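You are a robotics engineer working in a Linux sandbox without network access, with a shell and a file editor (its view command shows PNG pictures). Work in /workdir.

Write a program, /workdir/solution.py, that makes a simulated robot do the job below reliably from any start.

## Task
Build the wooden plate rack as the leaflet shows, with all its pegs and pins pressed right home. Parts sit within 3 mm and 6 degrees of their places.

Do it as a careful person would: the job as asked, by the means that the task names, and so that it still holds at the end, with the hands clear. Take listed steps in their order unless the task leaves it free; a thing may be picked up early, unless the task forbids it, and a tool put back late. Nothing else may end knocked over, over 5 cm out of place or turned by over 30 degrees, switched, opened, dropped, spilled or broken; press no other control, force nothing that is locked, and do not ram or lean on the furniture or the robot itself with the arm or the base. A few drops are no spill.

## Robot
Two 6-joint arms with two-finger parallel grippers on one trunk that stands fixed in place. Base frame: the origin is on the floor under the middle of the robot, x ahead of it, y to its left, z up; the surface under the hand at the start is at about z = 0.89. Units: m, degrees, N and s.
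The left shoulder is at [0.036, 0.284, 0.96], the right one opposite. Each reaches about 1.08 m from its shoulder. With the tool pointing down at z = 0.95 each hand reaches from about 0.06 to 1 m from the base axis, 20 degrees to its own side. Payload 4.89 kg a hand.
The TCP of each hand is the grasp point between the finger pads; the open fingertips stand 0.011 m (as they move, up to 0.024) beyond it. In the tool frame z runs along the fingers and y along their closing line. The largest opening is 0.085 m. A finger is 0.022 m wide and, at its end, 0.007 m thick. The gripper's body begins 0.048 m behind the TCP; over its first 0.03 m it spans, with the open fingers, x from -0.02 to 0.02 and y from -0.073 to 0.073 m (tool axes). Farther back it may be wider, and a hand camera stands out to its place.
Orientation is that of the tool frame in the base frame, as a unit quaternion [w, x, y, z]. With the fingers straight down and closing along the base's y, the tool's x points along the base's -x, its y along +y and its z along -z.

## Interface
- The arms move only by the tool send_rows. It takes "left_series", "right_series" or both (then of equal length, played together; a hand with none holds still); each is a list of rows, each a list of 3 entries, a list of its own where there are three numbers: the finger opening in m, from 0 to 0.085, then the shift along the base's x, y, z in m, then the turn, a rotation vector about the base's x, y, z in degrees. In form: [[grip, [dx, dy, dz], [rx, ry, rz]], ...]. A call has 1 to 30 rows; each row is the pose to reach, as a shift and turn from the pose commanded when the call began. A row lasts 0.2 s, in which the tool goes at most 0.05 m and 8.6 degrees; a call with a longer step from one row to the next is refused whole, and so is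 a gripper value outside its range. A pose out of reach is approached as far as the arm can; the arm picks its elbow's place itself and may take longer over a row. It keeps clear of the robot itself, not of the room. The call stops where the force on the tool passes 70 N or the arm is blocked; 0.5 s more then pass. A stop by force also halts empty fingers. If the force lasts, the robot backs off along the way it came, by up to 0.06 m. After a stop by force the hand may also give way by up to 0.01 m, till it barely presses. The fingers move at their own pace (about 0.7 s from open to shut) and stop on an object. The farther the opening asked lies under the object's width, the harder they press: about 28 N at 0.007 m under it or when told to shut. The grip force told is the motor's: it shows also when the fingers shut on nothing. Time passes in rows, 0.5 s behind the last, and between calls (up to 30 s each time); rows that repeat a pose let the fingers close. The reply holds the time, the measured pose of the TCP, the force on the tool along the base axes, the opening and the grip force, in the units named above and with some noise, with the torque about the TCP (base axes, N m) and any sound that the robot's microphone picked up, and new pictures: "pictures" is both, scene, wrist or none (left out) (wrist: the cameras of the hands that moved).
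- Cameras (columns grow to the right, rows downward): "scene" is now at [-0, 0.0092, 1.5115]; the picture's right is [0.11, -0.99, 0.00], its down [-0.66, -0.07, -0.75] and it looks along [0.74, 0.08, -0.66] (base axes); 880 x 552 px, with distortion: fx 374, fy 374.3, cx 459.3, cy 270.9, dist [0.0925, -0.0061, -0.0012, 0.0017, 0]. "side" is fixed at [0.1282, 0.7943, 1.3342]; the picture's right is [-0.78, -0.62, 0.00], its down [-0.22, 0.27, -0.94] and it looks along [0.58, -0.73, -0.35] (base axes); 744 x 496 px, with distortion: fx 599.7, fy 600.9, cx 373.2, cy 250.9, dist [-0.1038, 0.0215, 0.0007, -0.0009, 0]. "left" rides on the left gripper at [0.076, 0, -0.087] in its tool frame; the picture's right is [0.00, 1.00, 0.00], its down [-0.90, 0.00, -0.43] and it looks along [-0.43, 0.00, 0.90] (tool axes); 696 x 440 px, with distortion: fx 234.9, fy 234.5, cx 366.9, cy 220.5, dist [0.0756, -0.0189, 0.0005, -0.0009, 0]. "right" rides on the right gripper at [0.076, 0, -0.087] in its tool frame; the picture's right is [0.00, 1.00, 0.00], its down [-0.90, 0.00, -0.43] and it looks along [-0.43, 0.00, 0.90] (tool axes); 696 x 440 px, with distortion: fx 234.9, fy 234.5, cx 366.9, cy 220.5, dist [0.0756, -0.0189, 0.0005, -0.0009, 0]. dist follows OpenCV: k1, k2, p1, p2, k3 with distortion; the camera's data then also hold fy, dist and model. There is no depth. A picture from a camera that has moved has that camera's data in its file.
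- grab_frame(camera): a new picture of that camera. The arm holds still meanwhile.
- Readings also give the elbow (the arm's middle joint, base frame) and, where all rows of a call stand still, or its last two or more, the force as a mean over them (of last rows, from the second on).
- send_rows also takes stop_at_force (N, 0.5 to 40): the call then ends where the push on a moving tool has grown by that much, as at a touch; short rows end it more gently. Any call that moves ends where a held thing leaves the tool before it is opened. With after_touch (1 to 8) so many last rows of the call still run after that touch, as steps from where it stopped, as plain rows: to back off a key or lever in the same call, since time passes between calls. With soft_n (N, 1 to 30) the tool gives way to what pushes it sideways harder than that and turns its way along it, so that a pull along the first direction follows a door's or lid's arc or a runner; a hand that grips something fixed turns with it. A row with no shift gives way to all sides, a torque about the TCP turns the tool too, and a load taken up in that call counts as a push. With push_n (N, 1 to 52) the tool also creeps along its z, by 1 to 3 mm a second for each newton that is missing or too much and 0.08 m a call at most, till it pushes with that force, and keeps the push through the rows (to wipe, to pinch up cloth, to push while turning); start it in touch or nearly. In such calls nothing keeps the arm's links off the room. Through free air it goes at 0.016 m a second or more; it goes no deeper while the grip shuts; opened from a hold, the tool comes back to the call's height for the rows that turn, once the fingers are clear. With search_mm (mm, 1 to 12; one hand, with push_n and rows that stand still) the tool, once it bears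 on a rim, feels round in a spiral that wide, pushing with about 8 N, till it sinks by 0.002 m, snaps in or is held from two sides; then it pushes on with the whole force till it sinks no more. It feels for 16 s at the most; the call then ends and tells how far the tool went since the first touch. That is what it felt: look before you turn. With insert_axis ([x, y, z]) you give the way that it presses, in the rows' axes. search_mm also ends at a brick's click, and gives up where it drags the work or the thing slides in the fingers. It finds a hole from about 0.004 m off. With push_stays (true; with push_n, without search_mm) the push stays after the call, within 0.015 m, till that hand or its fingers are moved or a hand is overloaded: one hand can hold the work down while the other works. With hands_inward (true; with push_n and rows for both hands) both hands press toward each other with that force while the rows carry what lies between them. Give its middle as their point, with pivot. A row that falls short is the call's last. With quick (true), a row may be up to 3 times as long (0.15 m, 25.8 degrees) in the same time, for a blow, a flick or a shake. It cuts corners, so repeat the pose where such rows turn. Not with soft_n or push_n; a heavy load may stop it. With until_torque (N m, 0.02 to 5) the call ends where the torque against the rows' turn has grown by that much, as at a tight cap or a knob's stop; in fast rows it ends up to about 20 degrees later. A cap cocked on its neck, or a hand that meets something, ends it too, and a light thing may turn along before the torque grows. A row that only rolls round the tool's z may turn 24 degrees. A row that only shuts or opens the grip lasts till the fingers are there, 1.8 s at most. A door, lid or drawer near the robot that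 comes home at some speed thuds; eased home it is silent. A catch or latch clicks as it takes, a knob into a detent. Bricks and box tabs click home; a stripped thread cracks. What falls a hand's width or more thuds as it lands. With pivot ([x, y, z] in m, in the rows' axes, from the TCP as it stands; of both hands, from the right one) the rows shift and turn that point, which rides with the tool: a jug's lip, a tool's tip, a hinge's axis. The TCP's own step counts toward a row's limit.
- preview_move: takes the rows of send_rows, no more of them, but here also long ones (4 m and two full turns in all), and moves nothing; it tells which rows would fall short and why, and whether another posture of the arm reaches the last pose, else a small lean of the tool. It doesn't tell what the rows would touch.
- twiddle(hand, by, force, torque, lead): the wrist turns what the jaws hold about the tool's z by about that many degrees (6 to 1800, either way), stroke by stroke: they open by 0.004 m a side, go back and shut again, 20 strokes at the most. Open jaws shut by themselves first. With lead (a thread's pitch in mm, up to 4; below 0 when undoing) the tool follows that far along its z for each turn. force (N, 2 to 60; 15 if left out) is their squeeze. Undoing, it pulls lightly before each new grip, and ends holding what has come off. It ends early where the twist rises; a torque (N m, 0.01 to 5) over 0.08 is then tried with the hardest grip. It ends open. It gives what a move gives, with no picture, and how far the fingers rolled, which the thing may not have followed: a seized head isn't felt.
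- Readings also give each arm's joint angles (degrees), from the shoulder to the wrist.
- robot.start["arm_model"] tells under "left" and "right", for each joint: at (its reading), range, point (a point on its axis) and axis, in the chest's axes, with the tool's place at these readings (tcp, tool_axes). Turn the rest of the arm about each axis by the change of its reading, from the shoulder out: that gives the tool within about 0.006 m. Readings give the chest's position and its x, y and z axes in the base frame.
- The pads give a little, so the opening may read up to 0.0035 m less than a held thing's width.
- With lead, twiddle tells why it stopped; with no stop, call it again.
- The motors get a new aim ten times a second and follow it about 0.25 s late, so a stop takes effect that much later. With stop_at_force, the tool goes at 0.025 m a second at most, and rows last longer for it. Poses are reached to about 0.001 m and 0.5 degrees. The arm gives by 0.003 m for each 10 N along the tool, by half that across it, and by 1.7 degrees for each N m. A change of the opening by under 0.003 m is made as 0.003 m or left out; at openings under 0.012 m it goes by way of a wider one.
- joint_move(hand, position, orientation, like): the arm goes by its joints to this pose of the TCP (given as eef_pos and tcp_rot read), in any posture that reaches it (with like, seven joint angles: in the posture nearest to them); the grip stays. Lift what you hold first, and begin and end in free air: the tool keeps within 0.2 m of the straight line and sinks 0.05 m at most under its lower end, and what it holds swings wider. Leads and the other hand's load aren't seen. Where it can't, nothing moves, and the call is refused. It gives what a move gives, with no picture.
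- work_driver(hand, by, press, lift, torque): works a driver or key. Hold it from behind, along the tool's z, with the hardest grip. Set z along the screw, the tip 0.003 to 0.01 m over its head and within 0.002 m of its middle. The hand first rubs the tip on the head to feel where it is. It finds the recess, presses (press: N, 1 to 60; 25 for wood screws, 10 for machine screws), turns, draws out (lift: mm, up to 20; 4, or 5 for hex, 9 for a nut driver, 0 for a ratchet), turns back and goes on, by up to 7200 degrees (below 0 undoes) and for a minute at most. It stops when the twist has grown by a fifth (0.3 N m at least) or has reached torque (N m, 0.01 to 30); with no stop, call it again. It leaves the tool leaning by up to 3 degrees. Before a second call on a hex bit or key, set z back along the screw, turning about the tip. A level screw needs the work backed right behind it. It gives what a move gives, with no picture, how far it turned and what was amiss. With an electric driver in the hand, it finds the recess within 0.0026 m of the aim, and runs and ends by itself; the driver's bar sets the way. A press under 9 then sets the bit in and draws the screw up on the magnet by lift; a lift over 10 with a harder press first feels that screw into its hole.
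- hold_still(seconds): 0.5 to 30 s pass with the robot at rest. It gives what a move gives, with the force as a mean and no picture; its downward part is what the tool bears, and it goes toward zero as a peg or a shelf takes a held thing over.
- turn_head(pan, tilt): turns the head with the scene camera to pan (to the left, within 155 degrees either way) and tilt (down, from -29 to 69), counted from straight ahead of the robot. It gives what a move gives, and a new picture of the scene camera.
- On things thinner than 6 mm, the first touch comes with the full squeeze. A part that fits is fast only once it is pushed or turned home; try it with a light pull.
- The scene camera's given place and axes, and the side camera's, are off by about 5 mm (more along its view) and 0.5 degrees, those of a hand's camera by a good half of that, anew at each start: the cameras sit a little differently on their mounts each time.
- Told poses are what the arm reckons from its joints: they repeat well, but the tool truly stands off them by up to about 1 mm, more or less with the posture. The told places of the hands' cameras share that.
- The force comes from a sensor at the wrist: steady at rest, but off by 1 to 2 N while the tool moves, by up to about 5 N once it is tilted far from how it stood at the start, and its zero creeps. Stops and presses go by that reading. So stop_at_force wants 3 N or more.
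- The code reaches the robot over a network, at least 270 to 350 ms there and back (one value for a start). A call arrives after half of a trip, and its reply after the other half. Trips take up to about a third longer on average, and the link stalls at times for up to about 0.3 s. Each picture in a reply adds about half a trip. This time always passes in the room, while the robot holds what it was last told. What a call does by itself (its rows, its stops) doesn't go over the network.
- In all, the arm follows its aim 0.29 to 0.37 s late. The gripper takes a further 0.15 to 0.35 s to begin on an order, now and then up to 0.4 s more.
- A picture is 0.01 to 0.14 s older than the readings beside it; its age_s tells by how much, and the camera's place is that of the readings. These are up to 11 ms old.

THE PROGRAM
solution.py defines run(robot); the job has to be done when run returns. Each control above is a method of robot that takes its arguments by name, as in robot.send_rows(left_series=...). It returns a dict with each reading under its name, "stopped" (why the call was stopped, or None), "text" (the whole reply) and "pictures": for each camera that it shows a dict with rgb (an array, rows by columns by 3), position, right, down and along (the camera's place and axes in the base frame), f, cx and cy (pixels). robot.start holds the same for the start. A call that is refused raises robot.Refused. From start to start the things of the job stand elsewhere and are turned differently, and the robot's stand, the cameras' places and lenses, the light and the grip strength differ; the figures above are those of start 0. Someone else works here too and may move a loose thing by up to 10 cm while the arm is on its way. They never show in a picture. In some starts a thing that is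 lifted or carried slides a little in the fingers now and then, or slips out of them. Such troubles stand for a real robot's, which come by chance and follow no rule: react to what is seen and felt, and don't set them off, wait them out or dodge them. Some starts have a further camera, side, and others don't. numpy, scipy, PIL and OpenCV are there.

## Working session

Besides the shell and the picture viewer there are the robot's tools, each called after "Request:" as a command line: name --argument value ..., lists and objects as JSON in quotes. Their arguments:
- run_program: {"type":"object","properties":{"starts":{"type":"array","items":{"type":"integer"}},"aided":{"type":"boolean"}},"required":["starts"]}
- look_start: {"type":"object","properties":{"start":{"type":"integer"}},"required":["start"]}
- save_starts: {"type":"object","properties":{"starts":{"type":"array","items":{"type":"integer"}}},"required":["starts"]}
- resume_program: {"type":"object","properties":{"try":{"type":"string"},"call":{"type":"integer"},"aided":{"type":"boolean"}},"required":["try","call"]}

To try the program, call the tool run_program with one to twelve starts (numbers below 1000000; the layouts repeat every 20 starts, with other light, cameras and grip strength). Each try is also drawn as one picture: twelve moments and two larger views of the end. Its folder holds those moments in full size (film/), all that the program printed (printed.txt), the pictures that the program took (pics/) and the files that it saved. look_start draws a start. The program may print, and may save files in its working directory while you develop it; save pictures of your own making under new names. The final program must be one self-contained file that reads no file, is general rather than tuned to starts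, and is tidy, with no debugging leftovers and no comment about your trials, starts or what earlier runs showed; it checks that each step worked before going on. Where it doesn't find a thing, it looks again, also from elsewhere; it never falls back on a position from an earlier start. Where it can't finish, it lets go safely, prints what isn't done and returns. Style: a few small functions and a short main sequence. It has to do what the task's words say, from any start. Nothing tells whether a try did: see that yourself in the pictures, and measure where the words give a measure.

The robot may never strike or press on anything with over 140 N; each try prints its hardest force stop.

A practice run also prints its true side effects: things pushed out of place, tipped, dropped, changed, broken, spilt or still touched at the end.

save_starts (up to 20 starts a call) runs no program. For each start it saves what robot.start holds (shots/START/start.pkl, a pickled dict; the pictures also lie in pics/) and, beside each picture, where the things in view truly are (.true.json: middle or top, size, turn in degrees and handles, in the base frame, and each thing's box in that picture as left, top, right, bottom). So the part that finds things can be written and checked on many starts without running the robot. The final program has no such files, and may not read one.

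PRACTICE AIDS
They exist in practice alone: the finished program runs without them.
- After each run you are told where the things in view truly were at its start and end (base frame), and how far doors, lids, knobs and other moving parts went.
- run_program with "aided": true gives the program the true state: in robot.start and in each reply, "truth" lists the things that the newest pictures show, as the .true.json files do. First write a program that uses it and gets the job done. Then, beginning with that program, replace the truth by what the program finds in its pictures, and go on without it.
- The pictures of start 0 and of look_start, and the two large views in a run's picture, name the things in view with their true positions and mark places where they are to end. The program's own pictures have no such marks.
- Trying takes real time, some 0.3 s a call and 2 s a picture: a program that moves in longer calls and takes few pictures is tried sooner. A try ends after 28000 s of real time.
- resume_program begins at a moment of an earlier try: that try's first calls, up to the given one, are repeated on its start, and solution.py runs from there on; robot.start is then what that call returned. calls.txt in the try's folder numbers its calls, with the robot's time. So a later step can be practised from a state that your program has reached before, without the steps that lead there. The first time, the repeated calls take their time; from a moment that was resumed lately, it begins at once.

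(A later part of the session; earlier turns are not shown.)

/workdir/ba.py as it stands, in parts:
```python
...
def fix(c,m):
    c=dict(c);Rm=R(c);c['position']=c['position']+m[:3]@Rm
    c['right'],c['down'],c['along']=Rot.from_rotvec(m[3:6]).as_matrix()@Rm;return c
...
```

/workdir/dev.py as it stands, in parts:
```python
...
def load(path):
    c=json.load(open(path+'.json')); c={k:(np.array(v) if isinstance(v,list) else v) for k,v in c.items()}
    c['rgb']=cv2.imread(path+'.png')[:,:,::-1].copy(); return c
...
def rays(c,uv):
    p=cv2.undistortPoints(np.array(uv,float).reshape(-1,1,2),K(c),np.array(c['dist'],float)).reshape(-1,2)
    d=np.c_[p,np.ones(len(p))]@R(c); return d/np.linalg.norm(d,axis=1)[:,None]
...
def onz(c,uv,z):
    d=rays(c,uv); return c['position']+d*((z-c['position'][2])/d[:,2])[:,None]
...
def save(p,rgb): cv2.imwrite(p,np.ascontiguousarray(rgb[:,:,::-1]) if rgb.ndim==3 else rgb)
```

View /workdir/v/a.png

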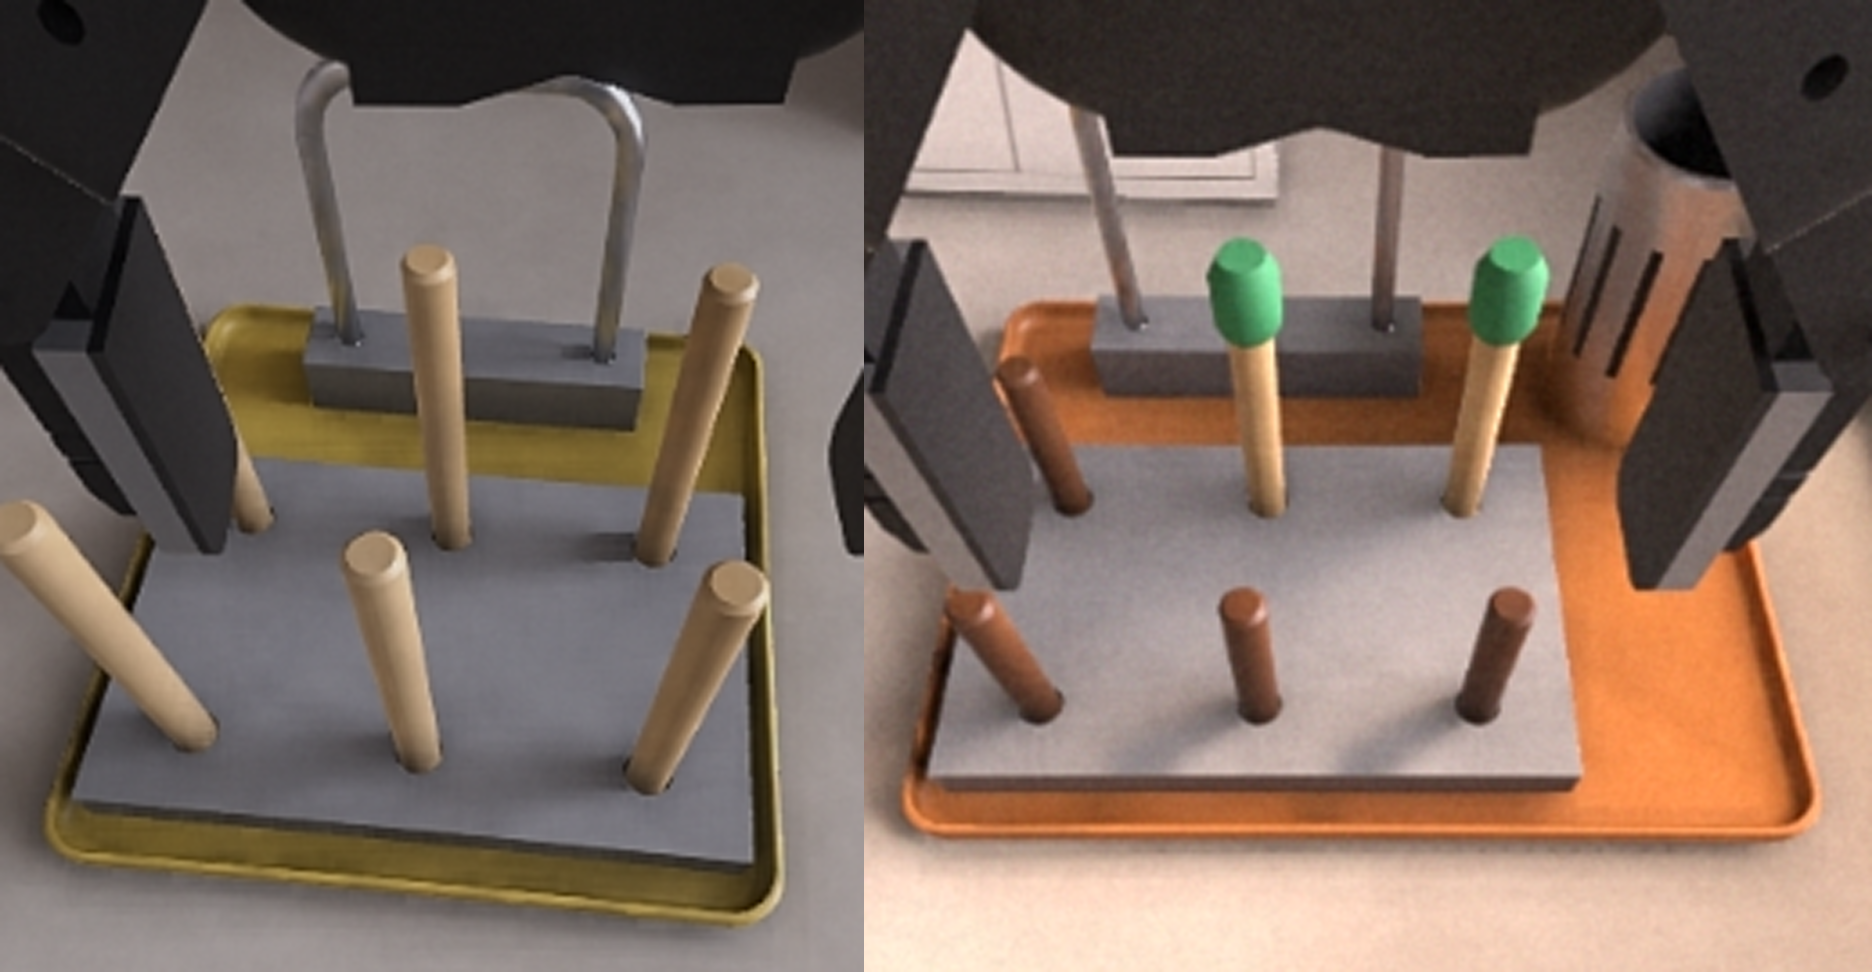

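```bash
cd /workdir; python3 - <<'E'
from dev import *
from ba import fix
np.set_printoptions(precision=4,suppress=True)
ml=np.r_[np.array([4.85,1.18,0.19])*1e-3,np.radians([0.2,0,0.11])];mr=np.r_[np.array([-.38,1.9,-1.92])*1e-3,np.radians([-.18,-.18,0.07])]
a=fix(load('runs/002_start0/pics/021_left'),ml);b=fix(load('runs/002_start0/pics/026_right'),mr)
pa=lambda x,y:(695-(190+(x+.5)/3.6-.5),439-(30+(y+.5)/3.6-.5))
pb=lambda x,y:(695-(200+(x-864+.5)/3.6-.5),439-(20+(y+.5)/3.6-.5))
def zat(c,uv,xy):
    d=rays(c,[uv])[0];t=(np.array(xy)-c['position'][:2])@d[:2]/(d[:2]@d[:2]);return c['position']+t*d
print('holder top',zat(b,pb(1259,706),(.6585,-.2)),zat(a,pa(419,753),(.633,.448)))
print('hoop block top',zat(b,pb(1384,323),(.8105,-.24)),zat(a,pa(603,353),(.780,.388)))
print('cap top/bottom',zat(b,pb(1241,256),(.7355,-.2)),zat(b,pb(1250,346),(.7355-.006,-.2)))
for z in(0.908,0.91,0.912):
  print(z,onz(b,[pb(928,772),pb(1581,775),pb(1538,446)],z))
print(onz(b,[pb(1100,296),pb(1421,298),pb(1424,352),pb(1093,349)],0.914))
print('tray R',onz(b,[pb(905,800),pb(1816,800),pb(1300,832),pb(1300,302)],0.9))
E
python3 - <<'E'
import cv2,numpy as np
ims=[cv2.imread(f) for f in['/workdir/runs/004_start0/film/'+x for x in sorted(__import__('os').listdir('/workdir/runs/004_start0/film'))]]
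print([i.shape for i in ims])
E
ls runs/004_start0/film
```

```text
holder top [ 0.6584 -0.1993  0.9101] [0.6327 0.4492 0.9066]
hoop block top [ 0.8105 -0.2401  0.918 ] [0.7802 0.3891 0.9157]
cap top/bottom [ 0.7354 -0.199   0.9998] [ 0.7295 -0.1996  0.9792]
0.908 [[ 0.6377 -0.1039  0.908 ]
 [ 0.6372 -0.2941  0.908 ]
 [ 0.7618 -0.2939  0.908 ]]
0.91 [[ 0.6369 -0.1049  0.91  ]
 [ 0.6364 -0.2935  0.91  ]
 [ 0.76   -0.2933  0.91  ]]
0.912 [[ 0.6361 -0.1059  0.912 ]
 [ 0.6357 -0.2929  0.912 ]
 [ 0.7581 -0.2926  0.912 ]]
[[ 0.8284 -0.1336  0.914 ]
 [ 0.8282 -0.2547  0.914 ]
 [ 0.8006 -0.2547  0.914 ]
 [ 0.8013 -0.1339  0.914 ]]
tray R [[ 0.6319 -0.0951  0.9   ]
 [ 0.633  -0.3633  0.9   ]
 [ 0.6219 -0.2121  0.9   ]
 [ 0.8436 -0.2083  0.9   ]]
[(400, 640, 3), (400, 640, 3), (400, 640, 3), (400, 640, 3), (400, 640, 3), (400, 640, 3), (400, 640, 3), (400, 640, 3), (400, 640, 3), (400, 640, 3), (400, 640, 3), (400, 640, 3)]
00_0s.png
01_6s.png
02_13s.png
03_26s.png
04_32s.png
05_37s.png
06_43s.png
07_49s.png
08_54s.png
09_66s.png
10_70s.png
11_71s.png
```

View /workdir/runs/004_start0/film.png

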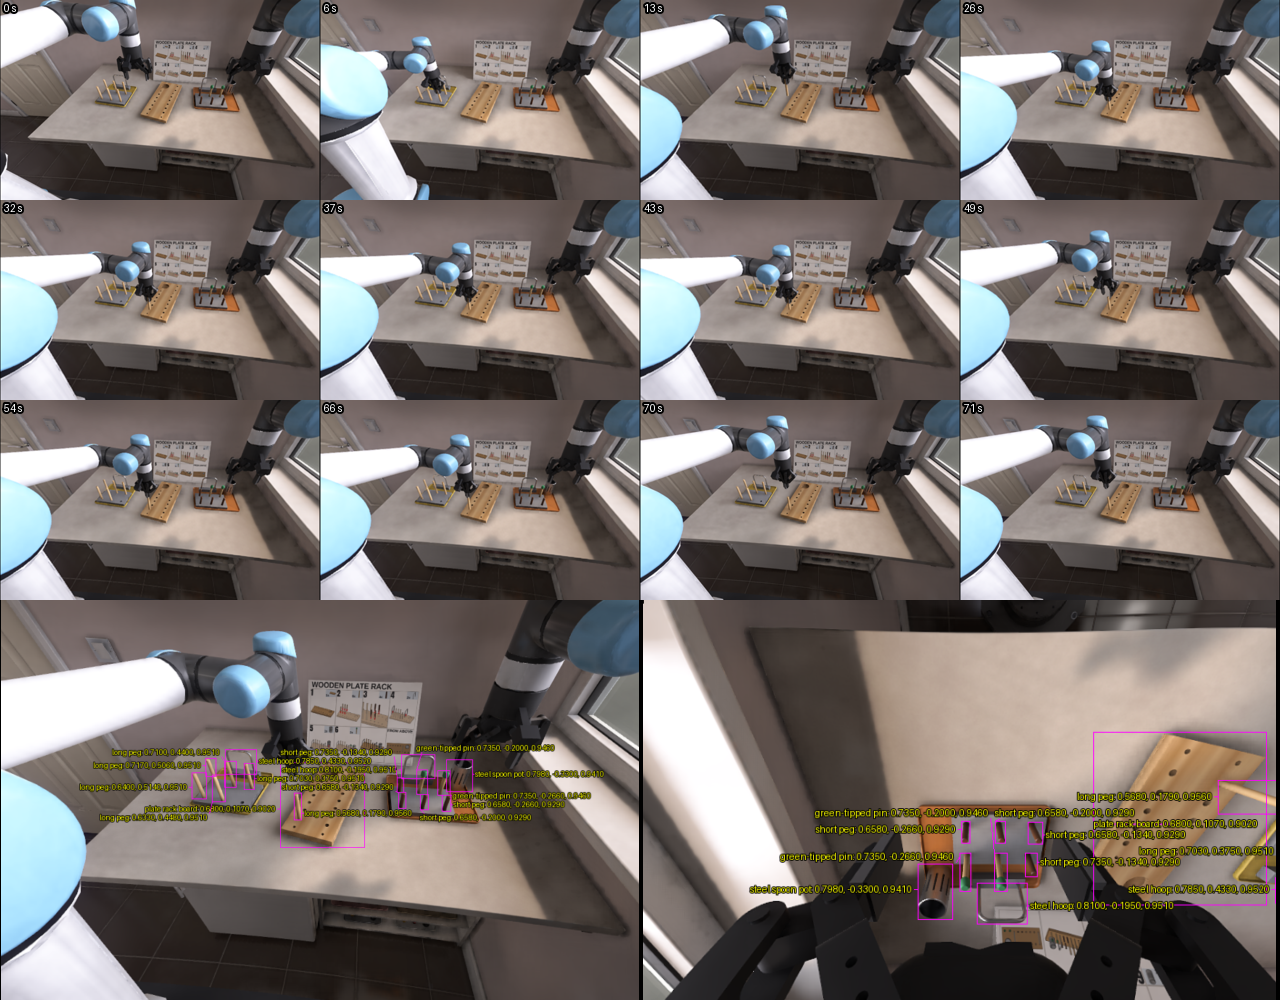

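```bash
mkdir -p /workdir/src; cd /workdir; cat > src/a_vision.py <<'E'
import cv2
import numpy as np
from scipy.ndimage import maximum_filter
from scipy.optimize import least_squares
from scipy.spatial.transform import Rotation

UP = np.array([0.0, 0.0, 1.0])
TABLE = 0.890
BOARD_TOP = TABLE + 0.025
TRAY_FLOOR = TABLE + 0.004
BLOCK_TOP = TRAY_FLOOR + 0.015
HOLES = [(u, v, 0.004 if u in (-0.162, 0.064) else 0.006) for u in (-0.162, -0.125, -0.087, -0.049, -0.011, 0.027, 0.064) for v in (-0.045, 0.045)]
HOLES += [(0.103, -0.052, 0.006), (0.153, -0.052, 0.006), (0.129, 0.034, 0.0285)]


def spin(angle):
    c, s = np.cos(angle), np.sin(angle)
    return np.array([[c, -s, 0], [s, c, 0], [0, 0, 1]])


def unit(v):
    return v / np.maximum(np.linalg.norm(v, axis=-1, keepdims=True), 1e-9)


def placed(pose, points):
    """Points of a thing that stands at pose (x, y, turn), in the base frame."""
    return np.asarray(points, float) @ spin(pose[2]).T + [pose[0], pose[1], 0]


# A shape is an array with one row for each bit of edge: place, direction, radius.
# A radius above zero marks the axis of a round rod, whose two outlines depend on the viewer.

def bar(a, b, radius=0.0, spacing=0.006):
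    a, b = np.array(a, float), np.array(b, float)
    n = max(2, round(np.linalg.norm(b - a) / spacing))
    along = (np.arange(n)[:, None] + 0.5) / n
    return np.c_[a + along * (b - a), np.tile(unit(b - a), (n, 1)), np.full(n, radius)]


def ring(x, y, z, radius, n=12):
    c, s = np.cos(np.arange(n) * 2 * np.pi / n), np.sin(np.arange(n) * 2 * np.pi / n)
    return np.c_[x + radius * c, y + radius * s, np.full(n, z), -s, c, np.zeros((n, 2))]


def rectangle(length, width, z, spacing=0.012):
    corners = [(a * length / 2, b * width / 2, z) for a, b in ((1, 1), (-1, 1), (-1, -1), (1, -1))]
    return np.vstack([bar(corners[i - 1], corners[i], 0, spacing) for i in range(4)])


def shifted(shape, x, y, z=0.0):
    return shape + [x, y, z, 0, 0, 0, 0]


class View:
    """One picture, with the geometry of its camera and maps of its edges."""

    def __init__(self, picture, mount=np.zeros(6), hidden=()):
        self.picture, self.hidden, self.maps = picture, hidden, {}
        self.remount(mount)

    def remount(self, mount):
        axes = np.array([self.picture[k] for k in ("right", "down", "along")], float)
        self.eye = self.picture["position"] + mount[:3] @ axes
        self.axes = Rotation.from_rotvec(mount[3:6]).as_matrix() @ axes

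    def pixels(self, points):
        p = self.picture
        k1, k2, p1, p2, k3 = (float(k) for k in p["dist"])
        q = (points - self.eye.astype(points.dtype)) @ self.axes.T.astype(points.dtype)
        depth = np.maximum(q[..., 2], 0.01)
        x, y = q[..., 0] / depth, q[..., 1] / depth
        r2 = np.minimum(x * x + y * y, 4.0)
        radial = 1 + r2 * (k1 + r2 * (k2 + r2 * k3))
        u = x * radial + 2 * p1 * x * y + p2 * (r2 + 2 * x * x)
        v = y * radial + 2 * p2 * x * y + p1 * (r2 + 2 * y * y)
        return u * float(p["f"]) + float(p["cx"]), v * float(p["fy"]) + float(p["cy"])

    def edge_map(self, blur):
        """Edge strength and doubled edge angle as a complex number, and a mask of what is seen."""
        if blur not in self.maps:
            if blur:
                sharp = self.edge_map(0)
                self.maps[blur] = np.dstack([cv2.GaussianBlur(sharp[..., :2], (0, 0), 2 * blur), sharp[..., 2]])
            else:
                self.maps[0] = self.sharp_edges()
        return self.maps[blur]

    def sharp_edges(self):
        rgb = cv2.resize(self.picture["rgb"].astype(np.float32), None, fx=2, fy=2, interpolation=cv2.INTER_CUBIC)
        level = cv2.blur(rgb.mean(axis=2), (25, 25)) + 25
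        mix = np.float32([[0.33, 0.33, 0.33], [1.0, 0, -1.0], [-0.5, 1.0, -0.5]])
        colour = cv2.GaussianBlur(rgb @ mix.T, (0, 0), 1.2)
        gx, gy = (cv2.Sobel(colour, cv2.CV_32F, *d, scale=0.25) / level[..., None] for d in ((1, 0), (0, 1)))
        xx, yy, xy = (gx * gx).sum(2), (gy * gy).sum(2), (gx * gy).sum(2)
        size = np.sqrt(xx + yy) + 1e-6
        seen = np.ones(size.shape, np.float32)
        for corners in self.hidden:
            hull = cv2.convexHull(np.int32(2 * np.column_stack(self.pixels(corners))))
            cv2.fillConvexPoly(seen, hull, 0)
        gain = seen / size / (size + 0.15)
        return np.dstack([(yy - xx) * gain, -2 * xy * gain, seen])

    def outline(self, shape, pose):
        """The shape's edges as seen from here: points and directions in the base frame."""
        points, ways, radii = placed(pose, shape[:, :3]), shape[:, 3:6] @ spin(pose[2]).T, shape[:, 6:]
        side = unit(np.cross(ways, points - self.eye)) * radii
        rods = radii[:, 0] > 0
        return np.vstack([points + side, (points - side)[rods]]), np.vstack([ways, ways[rods]])

    def support(self, points, ways, blur=0):
        """How well the picture shows an edge running this way at each point, and whether it is in view."""
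        points, ways = np.atleast_2d(points.T).T.astype(np.float32), ways.astype(np.float32)
        u, v = self.pixels(points)
        du, dv = self.pixels(points + 0.001 * ways)
        du, dv = du - u, dv - v
        found = cv2.remap(self.edge_map(blur), 2 * u + 0.5, 2 * v + 0.5, cv2.INTER_LINEAR)
        fit = (found[..., 0] * (du * du - dv * dv) + found[..., 1] * 2 * du * dv) / (du * du + dv * dv + 1e-9)
        return fit, found[..., 2]


def scores(views, shape, pose, shifts, turns, step):
    """Mean edge support for the shape at each turn and shift away from pose."""
    total = np.zeros((len(turns), len(shifts)))
    for view in views:
        distance = np.linalg.norm(view.eye - placed(pose, shape[:, :3].mean(0)))
        blur = round(1.0 * step * view.picture["f"] / distance) / 2
        for i, turn in enumerate(turns):
            points, ways = view.outline(shape, pose + [0, 0, turn])
            for j in range(0, len(shifts), 2000):
                total[i, j:j + 2000] += view.support(points + shifts[j:j + 2000, None], ways, blur)[0].mean(1)
    return total / len(views)


def peaks(views, shape, pose, reach, turn, step, count=1):
    """The best poses on a grid round pose; reach in m (one value, or x and y), turn in radians."""
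    xs, ys = (np.arange(-np.ceil(r / step), np.ceil(r / step) + 1) * step for r in np.broadcast_to(reach, 2))
    notch = step / np.linalg.norm(shape[:, :2], axis=1).mean() if turn else 1
    turns = np.arange(-np.ceil(turn / notch), np.ceil(turn / notch) + 1) * notch
    shifts = np.stack(np.meshgrid(xs, ys, [0], indexing="ij"), -1).reshape(-1, 3)
    table = scores(views, shape, pose, shifts, turns, step).reshape(len(turns), len(xs), len(ys))
    tops = np.argwhere(table == maximum_filter(table, 5))
    tops = sorted(tops, key=lambda t: -table[tuple(t)])[:count]
    return [(pose + [xs[j], ys[k], turns[i]], table[i, j, k]) for i, j, k in tops], notch


def refine(views, shape, pose, reach, turn=0.0, step=None, finest=0.0001):
    """Pose of the shape that fits the pictures best, from coarse to fine, and its score."""
    step = step or min(reach / 3, 0.002)
    while True:
        ((pose, score),), notch = peaks(views, shape, np.array(pose, float), reach, turn, step)
        if step <= finest:
            return pose, score
        reach, turn, step = step, notch if turn else 0, step / 2


def search(views, shape, pose, reach, turn, step, count=8, coarse=None, finest=0.0005):
    """Like refine, over a wide area: follows up several candidates."""
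    found, notch = peaks(views, shape if coarse is None else coarse, np.array(pose, float), reach, turn, step, count)
    fits = [refine(views, shape, p, step, notch if turn else 0, step / 2, finest) for p, _ in found]
    return sorted(fits, key=lambda f: -f[1])


BOARD_EDGE = rectangle(0.36, 0.16, BOARD_TOP)
BOARD = np.vstack([BOARD_EDGE] + [ring(u, v, BOARD_TOP, r, 10 if r < 0.01 else 30) for u, v, r in HOLES])


def peg_shape(length, cap=0.0):
    top = TRAY_FLOOR + length
    parts = [bar((0, 0, BOARD_TOP + 0.003), (0, 0, top - cap - 0.003), 0.006, 0.004), ring(0, 0, top, 0.0055, 8)]
    if cap:
        parts.append(bar((0, 0, top - cap + 0.004), (0, 0, top - 0.005), 0.009, 0.003))
    return np.vstack(parts)


LONG, SHORT, PIN = peg_shape(0.115), peg_shape(0.07), peg_shape(0.104, 0.022)
HOOP = np.vstack([bar((0, v, BOARD_TOP + 0.005), (0, v, TRAY_FLOOR + 0.092), 0.004, 0.004) for v in (-0.045, 0.045)]
                 + [bar((0, -0.026, TRAY_FLOOR + 0.111), (0, 0.026, TRAY_FLOOR + 0.111), 0.004, 0.004)])
POT = np.vstack([bar((0, 0, BOARD_TOP), (0, 0, TRAY_FLOOR + 0.09), 0.028, 0.004), ring(0, 0, TRAY_FLOOR + 0.095, 0.0265, 40)])
GRID = [(x, y) for x in (-0.0385, 0.0385) for y in (0.066, 0, -0.066)]
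BLOCK = rectangle(0.124, 0.19, BLOCK_TOP)
KIT_L = np.vstack([BLOCK] + [shifted(LONG, *p) for p in GRID] + [shifted(HOOP, 0.1135, 0)])
KIT_R = np.vstack([BLOCK] + [shifted(s, *p) for s, p in zip([SHORT] * 4 + [PIN] * 2, GRID)] + [shifted(HOOP, 0.1135, 0.005)])
E
cat > t1.py <<'E'
import sys,time,pickle,json
exec(open('src/a_vision.py').read())
for s in range(20):
    st=pickle.load(open(f'shots/{s}/start.pkl','rb'));T=json.load(open(f'shots/{s}/pics/000_scene.true.json'))['things']
    v=View(st['pictures']['scene']);t=time.time()
    f=search([v],BOARD,(0.6,0.03,0),(0.25,0.3),np.pi/2,0.012,10,coarse=BOARD_EDGE[::2],finest=0.002)
    g=[refine([v],BOARD,f[0][0]+[0,0,a],0.006,0.03,finest=0.0005) for a in(0,np.pi)];g.sort(key=lambda x:-x[1])
    b=[t for t in T if 'board' in t['name']][0]
    e=g[0][0]-[*b['centre'][:2],np.radians(b['yaw'])]
    print(s,'board',(e[:2]*1e3).round(0),round((np.degrees(e[2])+180)%360-180,1),'%.2f %.2f | %.2f %.2f'%(g[0][1],g[1][1],f[0][1],max([x[1] for x in f if np.linalg.norm(x[0][:2]-f[0][0][:2])>0.02]+[0])),'%.1fs'%(time.time()-t),end=' ')
    for K,names,y in((KIT_L,['long peg'],0.38),(KIT_R,['short peg','green-tipped pin'],-0.3)):
        t=time.time();c=np.mean([x['centre'][:2] for x in T if x['name'] in names],0)
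        f=search([v],K,(0.6,y,0),(0.2,0.22),0.4,0.007,8,coarse=K[::4],finest=0.001)
        print('|| kit',((f[0][0][:2]-c)*1e3).round(0),'%.2f %.2f'%(f[0][1],max([x[1] for x in f if np.linalg.norm(x[0][:2]-f[0][0][:2])>0.02]+[0])),'%.1fs'%(time.time()-t),end=' ')
    print()
E
python3 t1.py
```

```text
0 board [-12.  -3.] 0.2 0.50 0.17 | 0.41 0.10 0.6s || kit [-19. -12.] 0.37 0.21 0.2s || kit [-11.  -0.] 0.43 0.25 0.2s 
1 board [-3. -4.] -0.3 0.58 0.14 | 0.50 0.30 0.5s || kit [-4. -5.] 0.41 0.20 0.3s || kit [-3. -3.] 0.52 0.25 0.2s 
2 board [46. 16.] 179.8 0.31 0.12 | 0.25 0.20 0.5s || kit [-9. -3.] 0.37 0.20 0.3s || kit [-15.   8.] 0.39 0.19 0.2s 
3 board [-17.  -7.] 179.7 0.27 0.15 | 0.23 0.11 0.5s || kit [-7. -6.] 0.39 0.22 0.2s || kit [-0. -7.] 0.45 0.21 0.2s 
4 board [-21.   1.] 0.7 0.28 0.15 | 0.26 0.22 0.5s || kit [-28.  -5.] 0.33 0.21 0.2s || kit [-19.  10.] 0.37 0.19 0.2s 
5 board [ 5. -8.] -0.0 0.56 0.15 | 0.47 0.26 0.5s || kit [ 7. -5.] 0.40 0.25 0.2s || kit [  2. -10.] 0.48 0.22 0.2s 
6 board [-9. -4.] -0.2 0.53 0.14 | 0.45 0.08 0.5s || kit [-12.  -8.] 0.34 0.20 0.3s || kit [-7. -0.] 0.46 0.23 0.2s 
7 board [ 3. -1.] -0.5 0.57 0.14 | 0.47 0.30 0.5s || kit [ 1. -2.] 0.42 0.23 0.3s || kit [ 0. -1.] 0.48 0.21 0.2s 
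8 board [1. 3.] 0.2 0.51 0.14 | 0.42 0.10 0.5s || kit [0. 1.] 0.38 0.22 0.2s || kit [-2.  4.] 0.41 0.19 0.2s 
9 board [-5.  4.] -0.8 0.53 0.13 | 0.44 0.09 0.5s || kit [0. 3.] 0.42 0.24 0.3s || kit [-10.   7.] 0.45 0.21 0.2s 
10 board [-19.   9.] 179.1 0.23 0.12 | 0.20 0.08 0.5s || kit [-6.  1.] 0.41 0.23 0.3s || kit [-7.  7.] 0.43 0.20 0.2s 
11 board [ 0. -2.] -0.3 0.54 0.12 | 0.12 0.10 0.5s || kit [-0. -4.] 0.38 0.21 0.2s || kit [-4.  2.] 0.49 0.18 0.2s 
12 board [ 5. -3.] -0.3 0.62 0.16 | 0.52 0.10 0.5s || kit [ 3. -4.] 0.44 0.26 0.3s || kit [ 8. -3.] 0.51 0.24 0.2s 
13 board [4. 6.] -0.4 0.53 0.14 | 0.46 0.10 0.5s || kit [5. 5.] 0.38 0.22 0.2s || kit [2. 8.] 0.44 0.23 0.2s 
14 board [-15.  -4.] -179.7 0.26 0.16 | 0.22 0.11 0.5s || kit [-1. -3.] 0.42 0.25 0.2s || kit [-1.  4.] 0.44 0.20 0.2s 
15 board [11. -4.] 0.1 0.51 0.14 | 0.43 0.29 0.5s || kit [11. -3.] 0.37 0.22 0.2s || kit [10. -8.] 0.46 0.24 0.2s 
16 board [-1. 18.] -179.4 0.20 0.09 | 0.18 0.11 0.5s || kit [14. 17.] 0.36 0.20 0.2s || kit [12.  7.] 0.43 0.23 0.2s 
17 board [ 0. -6.] -0.3 0.54 0.13 | 0.47 0.18 0.5s || kit [ 1. -6.] 0.39 0.21 0.2s || kit [ -3. -11.] 0.48 0.21 0.2s 
18 board [-16.  12.] 179.2 0.22 0.12 | 0.18 0.09 0.5s || kit [3. 4.] 0.38 0.23 0.2s || kit [-6. 10.] 0.44 0.22 0.2s 
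19 board [0. 5.] -0.9 0.53 0.16 | 0.43 0.20 0.4s || kit [-1.  2.] 0.41 0.22 0.3s || kit [-5.  7.] 0.45 0.22 0.2s 
```

```bash
cd /workdir; cat > t1.py <<'E'
import sys,time,pickle,json
exec(open('src/a_vision.py').read())
for s in range(20):
    st=pickle.load(open(f'shots/{s}/start.pkl','rb'));T=json.load(open(f'shots/{s}/pics/000_scene.true.json'))['things']
    v=View(st['pictures']['scene']);t=time.time()
    f=search([v],BOARD,(0.6,0.03,0),(0.25,0.3),np.pi,0.008,20,coarse=BOARD[::3],finest=0.001)
    b=[t for t in T if 'board' in t['name']][0]
    e=f[0][0]-[*b['centre'][:2],np.radians(b['yaw'])]
    print(s,(e[:2]*1e3).round(0),round((np.degrees(e[2])+180)%360-180,1),'%.2f %.2f'%(f[0][1],max([x[1] for x in f if np.linalg.norm(x[0][:2]-f[0][0][:2])>0.02]+[0])),'%.1fs'%(time.time()-t),end=' | ')
print()
# gripper mask check
from dev import load,save
import glob
def finger_hulls(w):
    tip=0.024-0.013*(w/0.085)**2
    out=[]
    for s in(-1,1):
        out.append([(x,s*y,z) for x,y,z in [(x,y,z) for sx in(-1,1) for x,y,z in[(sx*.012,w/2-.0005,tip+.001),(sx*.012,w/2+.009,tip+.001),(sx*.012,w/2-.0005,tip-.04),(sx*.015,w/2+.018,tip-.03)]]])
        out.append([(x,s*y,z) for x,y,z in [(x,y,z) for sx in(-1,1) for x,y,z in[(sx*.021,w/2+.001,tip-.04),(sx*.016,w/2+.032,tip-.04),(sx*.021,.004,-.075),(sx*.021,.075,-.075)]]])
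    out.append([(x,y,z) for y in(-.035,.035) for x,z in((-.02,-.047),(.021,-.047),(.038,-.075),(0,-.08))])
    return np.array(out[:4]),np.array(out[4])
ims=[]
for f,w in(('runs/003_start0/pics/002_left',.085),('runs/004_start0/pics/001_left',.04),('runs/004_start0/pics/009_left',.012),('runs/004_start0/pics/055_left',0.)):
    c=load(f);v=View(c,np.r_[np.array([4.85,1.18,0.19])*1e-3,np.radians([0.2,0,0.11])])
    A=np.array([c[k] for k in('right','down','along')]);At=np.array([[0,1,0],[-.903,0,-.43],[-.43,0,.903]]);Rt=A.T@At;tcp=c['position']-Rt@[.076,0,-.087]
    im=c['rgb'].copy();h,b=finger_hulls(w)
    for P in list(h)+[b]:
        cv2.polylines(im,[cv2.convexHull(np.int32(np.column_stack(v.pixels(P@Rt.T+tcp))))],True,(0,255,0),1)
    ims.append(im[::-1,::-1][:260])
save('v/a.png',np.vstack([np.hstack(ims[:2]),np.hstack(ims[2:])]))
E
python3 t1.py
```

```text
0 [-12.  -4.] 0.2 0.49 0.35 2.0s | 1 [-3. -3.] -0.3 0.51 0.35 2.0s | 2 [-11.   2.] -0.1 0.42 0.33 1.9s | 3 [-2. -5.] -0.5 0.57 0.38 2.0s | 4 [-21.   1.] 0.7 0.26 0.25 2.1s | 5 [ 5. -8.] -0.0 0.55 0.40 1.9s | 6 [-9. -4.] -0.1 0.52 0.32 2.2s | 7 [3. 0.] -0.4 0.56 0.34 2.1s | 8 [1. 3.] 0.2 0.51 0.37 2.1s | 9 [-5.  4.] -0.8 0.53 0.38 2.1s | 10 [-5.  3.] -0.3 0.50 0.34 2.1s | 11 [ 0. -2.] -0.4 0.46 0.37 2.1s | 12 [ 6. -3.] -0.5 0.54 0.39 2.0s | 13 [5. 6.] -0.4 0.52 0.37 2.0s | 14 [0. 1.] 0.4 0.55 0.34 2.0s | 15 [11. -5.] -0.2 0.45 0.29 2.0s | 16 [13. 11.] 0.2 0.36 0.24 1.9s | 17 [ 0. -7.] -0.5 0.47 0.33 2.0s | 18 [-2.  5.] 0.2 0.47 0.35 1.9s | 19 [0. 5.] -0.7 0.53 0.32 1.9s | 
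```

View /workdir/v/a.png

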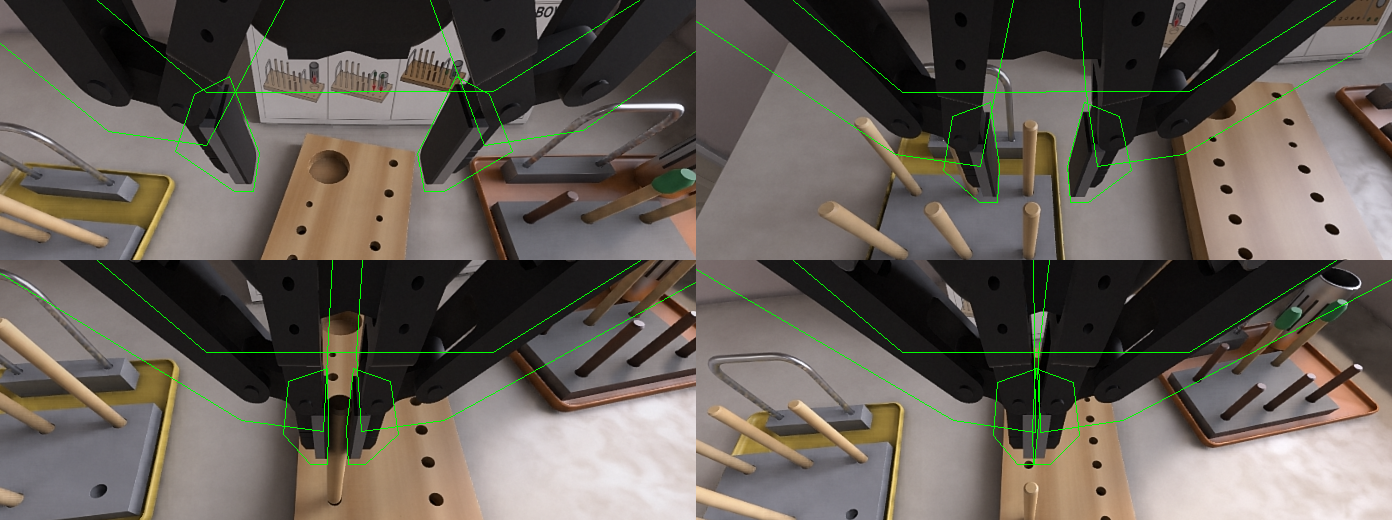

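```bash
cd /workdir; cat > src/b_hand.py <<'E'


def pointing_down(yaw, lean=0.0):
    """Tool axes with the fingers down, the camera on the near side at yaw 0; lean tips the fingers forward."""
    return Rotation.from_euler("ZY", [yaw, np.pi - lean]).as_matrix()


def gripper_hulls(opening):
    """Convex pieces that cover the gripper, in tool axes."""
    pad, tip = opening / 2 - 0.0005, 0.025 - 0.013 * (opening / 0.085) ** 2
    finger = [(0.012, pad, tip), (0.012, pad + 0.009, tip), (0.012, pad, tip - 0.04), (0.014, pad + 0.016, tip - 0.03)]
    links = [(0.018, pad + 0.002, tip - 0.045), (0.014, pad + 0.03, tip - 0.045), (0.021, 0.006, -0.075), (0.021, 0.075, -0.075)]
    hulls = [[(a * x, b * y, z) for x, y, z in piece for a in (-1, 1)] for piece in (finger, links) for b in (-1, 1)]
    hulls.append([(x, y, z) for y in (-0.035, 0.035) for x, z in ((-0.02, -0.06), (0.021, -0.06), (0.038, -0.078), (0, -0.08))])
    return [np.array(h) for h in hulls]


class Hand:
    def __init__(self, robot, side):
        self.robot, self.side, self.mount, self.grip = robot, side, np.zeros(6), 0.085
        self.note(robot.start)

    def note(self, reply):
        self.reply, self.stopped = reply, reply["stopped"]
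        self.at, self.force = np.array(reply[self.side + "_eef_pos"]), np.array(reply[self.side + "_ft_force"])
        self.axes = Rotation.from_quat(np.roll(reply[self.side + "_tcp_rot"], -1)).as_matrix()
        self.opening = reply[self.side + "_gripper_width"]

    def send(self, rows, **options):
        for i in range(0, len(rows), 30):
            shift, turn = rows[i - 1] if i else (np.zeros(3), Rotation.identity())
            series = [[self.grip, (s - shift).tolist(), (t * turn.inv()).as_rotvec(degrees=True).tolist()] for s, t in rows[i:i + 30]]
            self.note(self.robot.send_rows(**{self.side + "_series": series}, **options))
            if self.stopped:
                break

    def move(self, *places, axes=None, grip=None, step=0.04, rest=1, **options):
        """Goes through the places in straight lines, turning to the given axes on the longest leg."""
        self.grip = self.grip if grip is None else grip
        path = np.array([self.at, *(places or [self.at])], float) - self.at
        lengths = np.linalg.norm(np.diff(path, axis=0), axis=1)
        turn = np.zeros(3) if axes is None else Rotation.from_matrix(axes @ self.axes.T).as_rotvec()
        flat = np.linalg.norm(np.diff(path, axis=0)[:, :2], axis=1).argmax()
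        rows = []
        for leg, length in enumerate(lengths):
            n = int(max(1, np.ceil(length / step), np.ceil(np.linalg.norm(turn) / 0.14) * (leg == flat)))
            for f in np.arange(1, n + 1) / n:
                rows.append((path[leg] + f * (path[leg + 1] - path[leg]), Rotation.from_rotvec(turn * np.clip(leg + f - flat, 0, 1))))
        self.send(rows + rows[-1:] * rest, **options)

    def look(self):
        picture = self.robot.grab_frame(camera=self.side)["pictures"][self.side]
        return View(picture, self.mount, [h @ self.axes.T + self.at for h in gripper_hulls(self.opening)])


def hole_sightings(view, board):
    """Where the picture shows the middle of each open hole: (hole's place on the board, pixel)."""
    board, _ = refine([view], BOARD, board, 0.016, 0.06, 0.004, 0.001)
    found = []
    for u, v, radius in HOLES[:16]:
        guess = placed(board, [u, v, 0])
        pose, score = refine([view], ring(0, 0, BOARD_TOP, radius, 24), guess, 0.006, finest=0.00007)
        if score > 0.35:
            found.append([u, v, BOARD_TOP, *view.pixels(pose + BOARD_TOP * UP)])
    return np.array(found).reshape(-1, 5)


def calibrate(views, board):
    """How the camera truly sits on its mount, the board's pose and the remaining error in pixels."""
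    def errors(x):
        for view in views:
            view.remount(x[:6])
        gaps = [np.column_stack(v.pixels(placed(x[6:], s[:, :3]))) - s[:, 3:] for v, s in zip(views, seen)]
        return np.r_[np.vstack(gaps).ravel(), x[:3] * 50, x[3:6] * 30]

    x = np.r_[np.zeros(6), board]
    for _ in range(2):
        seen = [hole_sightings(view, x[6:]) for view in views]
        x = least_squares(errors, x, loss="soft_l1", f_scale=0.3, x_scale=0.001).x
        left = errors(x)[:-6]
    print('calib',[len(s) for s in seen],(x[:3]*1e3).round(2),np.degrees(x[3:6]).round(2),(x[6:8]*1e3).round(2),np.degrees(x[8]).round(2),np.percentile(abs(left),[50,90]).round(2))
    return x[:6], x[6:], np.percentile(abs(left), 80)
E
cat > src/x_exp.py <<'E'

def rep(h,tag=''):
    o=h.reply;s=h.side
    print(tag,'pos',(h.at*1e3).round(1),'F',h.force,'T',o[s+'_ft_torque'],'w',h.opening,o[s+'_finger_force'],o['stopped'],[l for l in o['text'].split('\n') if not l.startswith(('left','right','chest','head','time','truth','stopped'))], o['time_s'])
def run(robot):
    L,R=Hand(robot,'left'),Hand(robot,'right')
    park={L:[0.40,0.5,1.2],R:[0.38,-0.42,1.2]}
    for h in (L,R): h.move(park[h],axes=pointing_down(0))
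    scene=View(robot.turn_head(pan=0,tilt=47)['pictures']['scene'])
    board=search([scene],BOARD,(0.6,0.03,0),(0.25,0.3),np.pi,0.008,20,coarse=BOARD[::3],finest=0.001)[0][0]
    kits={L:search([scene],KIT_L,(0.6,.38,0),(0.2,0.22),0.4,0.007,8,coarse=KIT_L[::4],finest=0.001)[0][0],R:search([scene],KIT_R,(0.6,-.3,0),(0.2,0.22),0.4,0.007,8,coarse=KIT_R[::4],finest=0.001)[0][0]}
    B={}
    for h in (R,L):
        vs=[]
        for yaw,z in((0,1.10),(1.3,1.07),(0,1.05),(-1.3,1.07)):
            h.move([*board[:2],z],axes=pointing_down(yaw));vs.append(h.look())
        b=search(vs[:1],BOARD,board,0.03,np.pi,0.006,10,coarse=BOARD[::3],finest=0.001)[0][0]
        h.mount,B[h],err=calibrate(vs,b)
        h.move(h.at+0.08*UP,park[h],axes=pointing_down(0))
    def do(h,shape,rel,top,gz,gyaw,uv,opn,off=(0,0),mode='search',turn=0):
        kit=kits[h];p=placed(kit,[*rel,0]);vs=[]
        for dy,yaw in((0.05,-0.3),(-0.05,0.3)):
            h.move([h.at[0],h.at[1],1.13],placed(kit,[rel[0]-0.01,rel[1]+dy,1.13]),placed(kit,[rel[0]-0.01,rel[1]+dy,1.06]),axes=pointing_down(kit[2]+yaw),grip=0.085);vs.append(h.look())
        pose,sc=refine(vs,shape,[*p[:2],kit[2]],0.02,0.08 if turn else 0)
        print('PART',(pose[:2]*1e3).round(1),np.degrees(pose[2]).round(1),round(sc,2))
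        ax=pointing_down(pose[2]+gyaw)
        h.move([*pose[:2],1.06],[*pose[:2],top+0.03],axes=ax,grip=opn)
        h.move([*pose[:2],top-gz],axes=ax,step=0.015);rep(h,'at')
        h.move(grip=0.0);rep(h,'grip');drop=h.at[2]-TRAY_FLOOR;e=(pose[:2]-h.at[:2])@ax[:2,0]
        h.move(h.at+0.02*UP,step=0.007,rest=0);h.move([*h.at[:2],1.03+drop]);h.look()
        b=B[h];ax=pointing_down(b[2]+gyaw);t=placed(b,[*uv,0])
        h.move([*t[:2],1.03+drop],axes=ax);v=h.look()
        b,sc=refine([v],BOARD,b,0.004,0.02);print('BOARD',((b-B[h])[:2]*1e3).round(2),np.degrees(b[2]-B[h][2]).round(2),round(sc,2),'e',round(e*1e3,2))
        t=placed(b,[uv[0]+off[0],uv[1]+off[1],0])-e*ax[:,0]
        h.move([*t[:2],BOARD_TOP+drop+0.012],axes=ax);h.move([*t[:2],BOARD_TOP+drop+0.002],axes=ax,step=0.005);rep(h,'over %s %.1f'%((t[:2]*1e3).round(1),(BOARD_TOP+drop)*1e3));h.look()
        if mode=='search':
            h.move(rest=2,push_n=14,search_mm=4);rep(h,'search')
            h.move(rest=2);rep(h,'after')
        else:
            for k in range(9):
                h.send([(-0.003*UP,Rotation.identity())]*3);rep(h,'step')
                if h.force[2]>17: break
            h.send([(h.force[2]/2100*UP,Rotation.identity())]*3);rep(h,'relax')
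        h.look();h.move(grip=opn);h.move([*h.at[:2],top+0.06],axes=ax)
        if shape is not POT:
            h.move([*t[:2],top+0.05],grip=0,rest=3)
            h.move([*t[:2],top+0.015],step=0.005,rest=0,stop_at_force=4);rep(h,'touch')
            h.move(rest=8,push_n=40);rep(h,'press')
            h.move(rest=2);rep(h,'after')
        h.move([*h.at[:2],1.13])
    do(L,LONG,GRID[2],1.009,0.012,0,(-.125,.045),0.04)
    do(L,LONG,GRID[1],1.009,0.012,0,(-.125,-.045),0.04,(0.0015,0))
    do(L,LONG,GRID[0],1.009,0.012,0,(-.087,.045),0.04,(0,0.003))
    do(L,HOOP,(0.1135,0),1.009,0.008,np.pi/2,(-.162,0),0.04,mode='step',turn=1)
    L.move(park[L],axes=pointing_down(0))
    do(R,SHORT,GRID[0],0.964,0.012,0,(-.011,.045),0.04,mode='step')
    do(R,HOOP,(0.1135,0.005),1.009,0.008,np.pi/2,(.064,0),0.04,turn=1)
    do(R,POT,(0.1015,-0.13),0.989,0.012,0,(.129,0.034),0.085,mode='step')
    do(R,PIN,GRID[4],0.998,0.016,0,(.103,-.052),0.04,mode='step')
    R.move(park[R],axes=pointing_down(0))
E
cat src/a_vision.py src/b_hand.py src/x_exp.py > solution.py
```

```text
(no output)
```

Request:
run_program --starts '[1]'

```text
start 1: the program ran to its end; ended at 479 s after 251 calls; force stops 0; side effects: none; picture: runs/005_start1/film.png
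truly, at the start (base frame, m): plate rack board middle [0.505, 0.096, 0.902], turned -16.0 degrees; steel hoop middle [0.63, 0.409, 0.952], turned -11.0 degrees; steel hoop middle [0.66, -0.195, 0.951], turned 0.0 degrees; steel spoon pot middle [0.648, -0.33, 0.941], turned -90.0 degrees; long peg middle [0.494, 0.504, 0.951], turned -101.0 degrees; long peg middle [0.481, 0.439, 0.951], turned -101.0 degrees; long peg middle [0.468, 0.374, 0.951], turned -101.0 degrees; long peg middle [0.57, 0.489, 0.951], turned -101.0 degrees; long peg middle [0.557, 0.424, 0.951], turned -101.0 degrees; long peg middle [0.544, 0.359, 0.951], turned -101.0 degrees; short peg middle [0.508, -0.134, 0.929], turned -90.0 degrees; short peg middle [0.508, -0.2, 0.929], turned -90.0 degrees; short peg middle [0.508, -0.266, 0.929], turned -90.0 degrees; short peg middle [0.585, -0.134, 0.929], turned -90.0 degrees; green-tipped pin middle [0.585, -0.2, 0.946], turned -90.0 degrees; green-tipped pin middle [0.585, -0.266, 0.946], turned -90.0 degrees
truly, at the end (base frame, m): plate rack board middle [0.505, 0.096, 0.902], turned -16.0 degrees; steel hoop middle [0.349, 0.141, 0.957], turned -16.0 degrees; steel hoop middle [0.566, 0.078, 0.957], turned -16.0 degrees; steel spoon pot middle [0.638, 0.092, 0.946], turned -106.0 degrees; long peg middle [0.434, 0.163, 0.956], turned -105.0 degrees; long peg middle [0.372, 0.087, 0.956], turned -103.0 degrees; long peg middle [0.397, 0.174, 0.956], turned -106.0 degrees; long peg middle [0.569, 0.488, 0.951], turned -101.0 degrees; long peg middle [0.556, 0.423, 0.951], turned -101.0 degrees; long peg middle [0.544, 0.358, 0.951], turned -101.0 degrees; short peg middle [0.507, 0.142, 0.934], turned -105.0 degrees; short peg middle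 [0.508, -0.2, 0.929], turned -90.0 degrees; short peg middle [0.508, -0.266, 0.929], turned -90.0 degrees; short peg middle [0.585, -0.134, 0.929], turned -90.0 degrees; green-tipped pin middle [0.589, 0.017, 0.951], turned -105.0 degrees; green-tipped pin middle [0.585, -0.266, 0.946], turned -90.0 degrees
 [637.2  92.  988.9] F [-1.1  2.3 -0.6] T [0.18, 0.15, 0.02] w 0.0541 38.2 None [] 405.6
step pos [637.   92.  985.5] F [-0.9  3.  -0.4] T [0.11, 0.03, 0.02] w 0.0541 38.8 None [] 407.2
step pos [636.9  91.8 982.5] F [-0.5  2.6 -0.3] T [0.23, 0.11, 0.04] w 0.0541 39.0 None [] 408.7
step pos [637.1  92.  982.5] F [-3.1  1.2  5.2] T [0.05, 0.15, 0.0] w 0.0541 38.7 None [] 410.2
step pos [636.6  91.9 982.3] F [-2.5  2.2 10.4] T [0.06, 0.02, 0.0] w 0.0541 38.7 None [] 411.8
step pos [636.7  91.9 982.2] F [-5.   1.4 16.9] T [0.03, 0.08, 0.0] w 0.0541 38.5 None [] 413.3
relax pos [637.2  91.8 982.5] F [-1.6  3.1  2. ] T [0.18, 0.08, 0.02] w 0.0541 38.4 None [] 414.8
PART [ 584.1 -201.4] 0.0 0.49
at pos [ 583.9 -201.8  981.6] F [ 0.4  0.3 -0.2] T [-0.03, 0.05, 0.03] w 0.0405 0.0 None [] 433.1
grip pos [ 583.9 -201.7  981.7] F [ 0.3  0.7 -0.1] T [-0.07, 0.05, 0.02] w 0.0177 38.7 None [] 435.1
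BOARD [-0.42 -0.33] -0.08 0.28 e -0.22
over [587.8  15.3] 1002.7 pos [ 587.8   14.8 1005.1] F [-0.3  0.4 -1. ] T [-0.02, -0.04, 0.03] w 0.0177 39.1 None [] 445.1
step pos [ 587.9   15.  1001.9] F [-0.3  0.1 -0.7] T [-0.02, -0.04, 0.05] w 0.0177 38.7 None [] 447.1
step pos [ 588.2   15.1 1001.5] F [-0.1  0.7  3.7] T [0.11, -0.02, 0.05] w 0.0177 39.0 None [] 448.7
step pos [588.2  15.6 997.3] F [0.4 0.3 2.9] T [0.12, 0.13, 0.03] w 0.0177 39.4 None [] 450.2
step pos [587.9  15.7 994.3] F [-0.7  0.5  3.3] T [0.01, -0.02, 0.03] w 0.0177 39.5 None [] 451.8
step pos [588.1  15.6 992.6] F [-0.6  0.4  5.9] T [0.02, 0.03, 0.02] w 0.0177 38.9 None [] 453.3
step pos [588.1  15.7 991.3] F [-0.4  0.1 10.3] T [0.0, 0.14, 0.03] w 0.0177 38.4 None [] 454.9
step pos [588.   16.  990.3] F [-0.4  0.6 14.1] T [-0.1, 0.09, 0.02] w 0.0177 38.2 None [] 456.4
step pos [588.2  15.5 986.5] F [-1.3  1.8 11.7] T [0.04, 0.02, 0.05] w 0.0177 39.1 None ['heard: snap'] 457.9
step pos [588.4  15.9 986.3] F [-1.1  0.3 16.4] T [-0.05, 0.08, 0.04] w 0.0177 38.9 None [] 459.5
relax pos [588.3  15.7 986.3] F [2.1 2.4 2.3] T [0.09, -0.08, 0.06] w 0.0177 38.7 None [] 461.0
touch pos [ 588.3   15.4 1026.5] F [-0.4  0.8  0.8] T [-0.09, 0.01, 0.02] w 0.0 31.9 stopped in row 7 (right hand): the force on the tool changed by as much as was asked; the commanded pose now lies on the row's line, as far along as the tool got [] 468.8
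press pos [ 588.6   16.2 1025.8] F [-0.8 -0.1 38.8] T [0.0, 0.18, 0.02] w 0.0 28.9 None [] 471.6
after pos [ 588.6   16.3 1025.8] F [-1.1 -0.1 39. ] T [0.02, 0.14, 0.03] w 0.0 29.5 None [] 473.1
```

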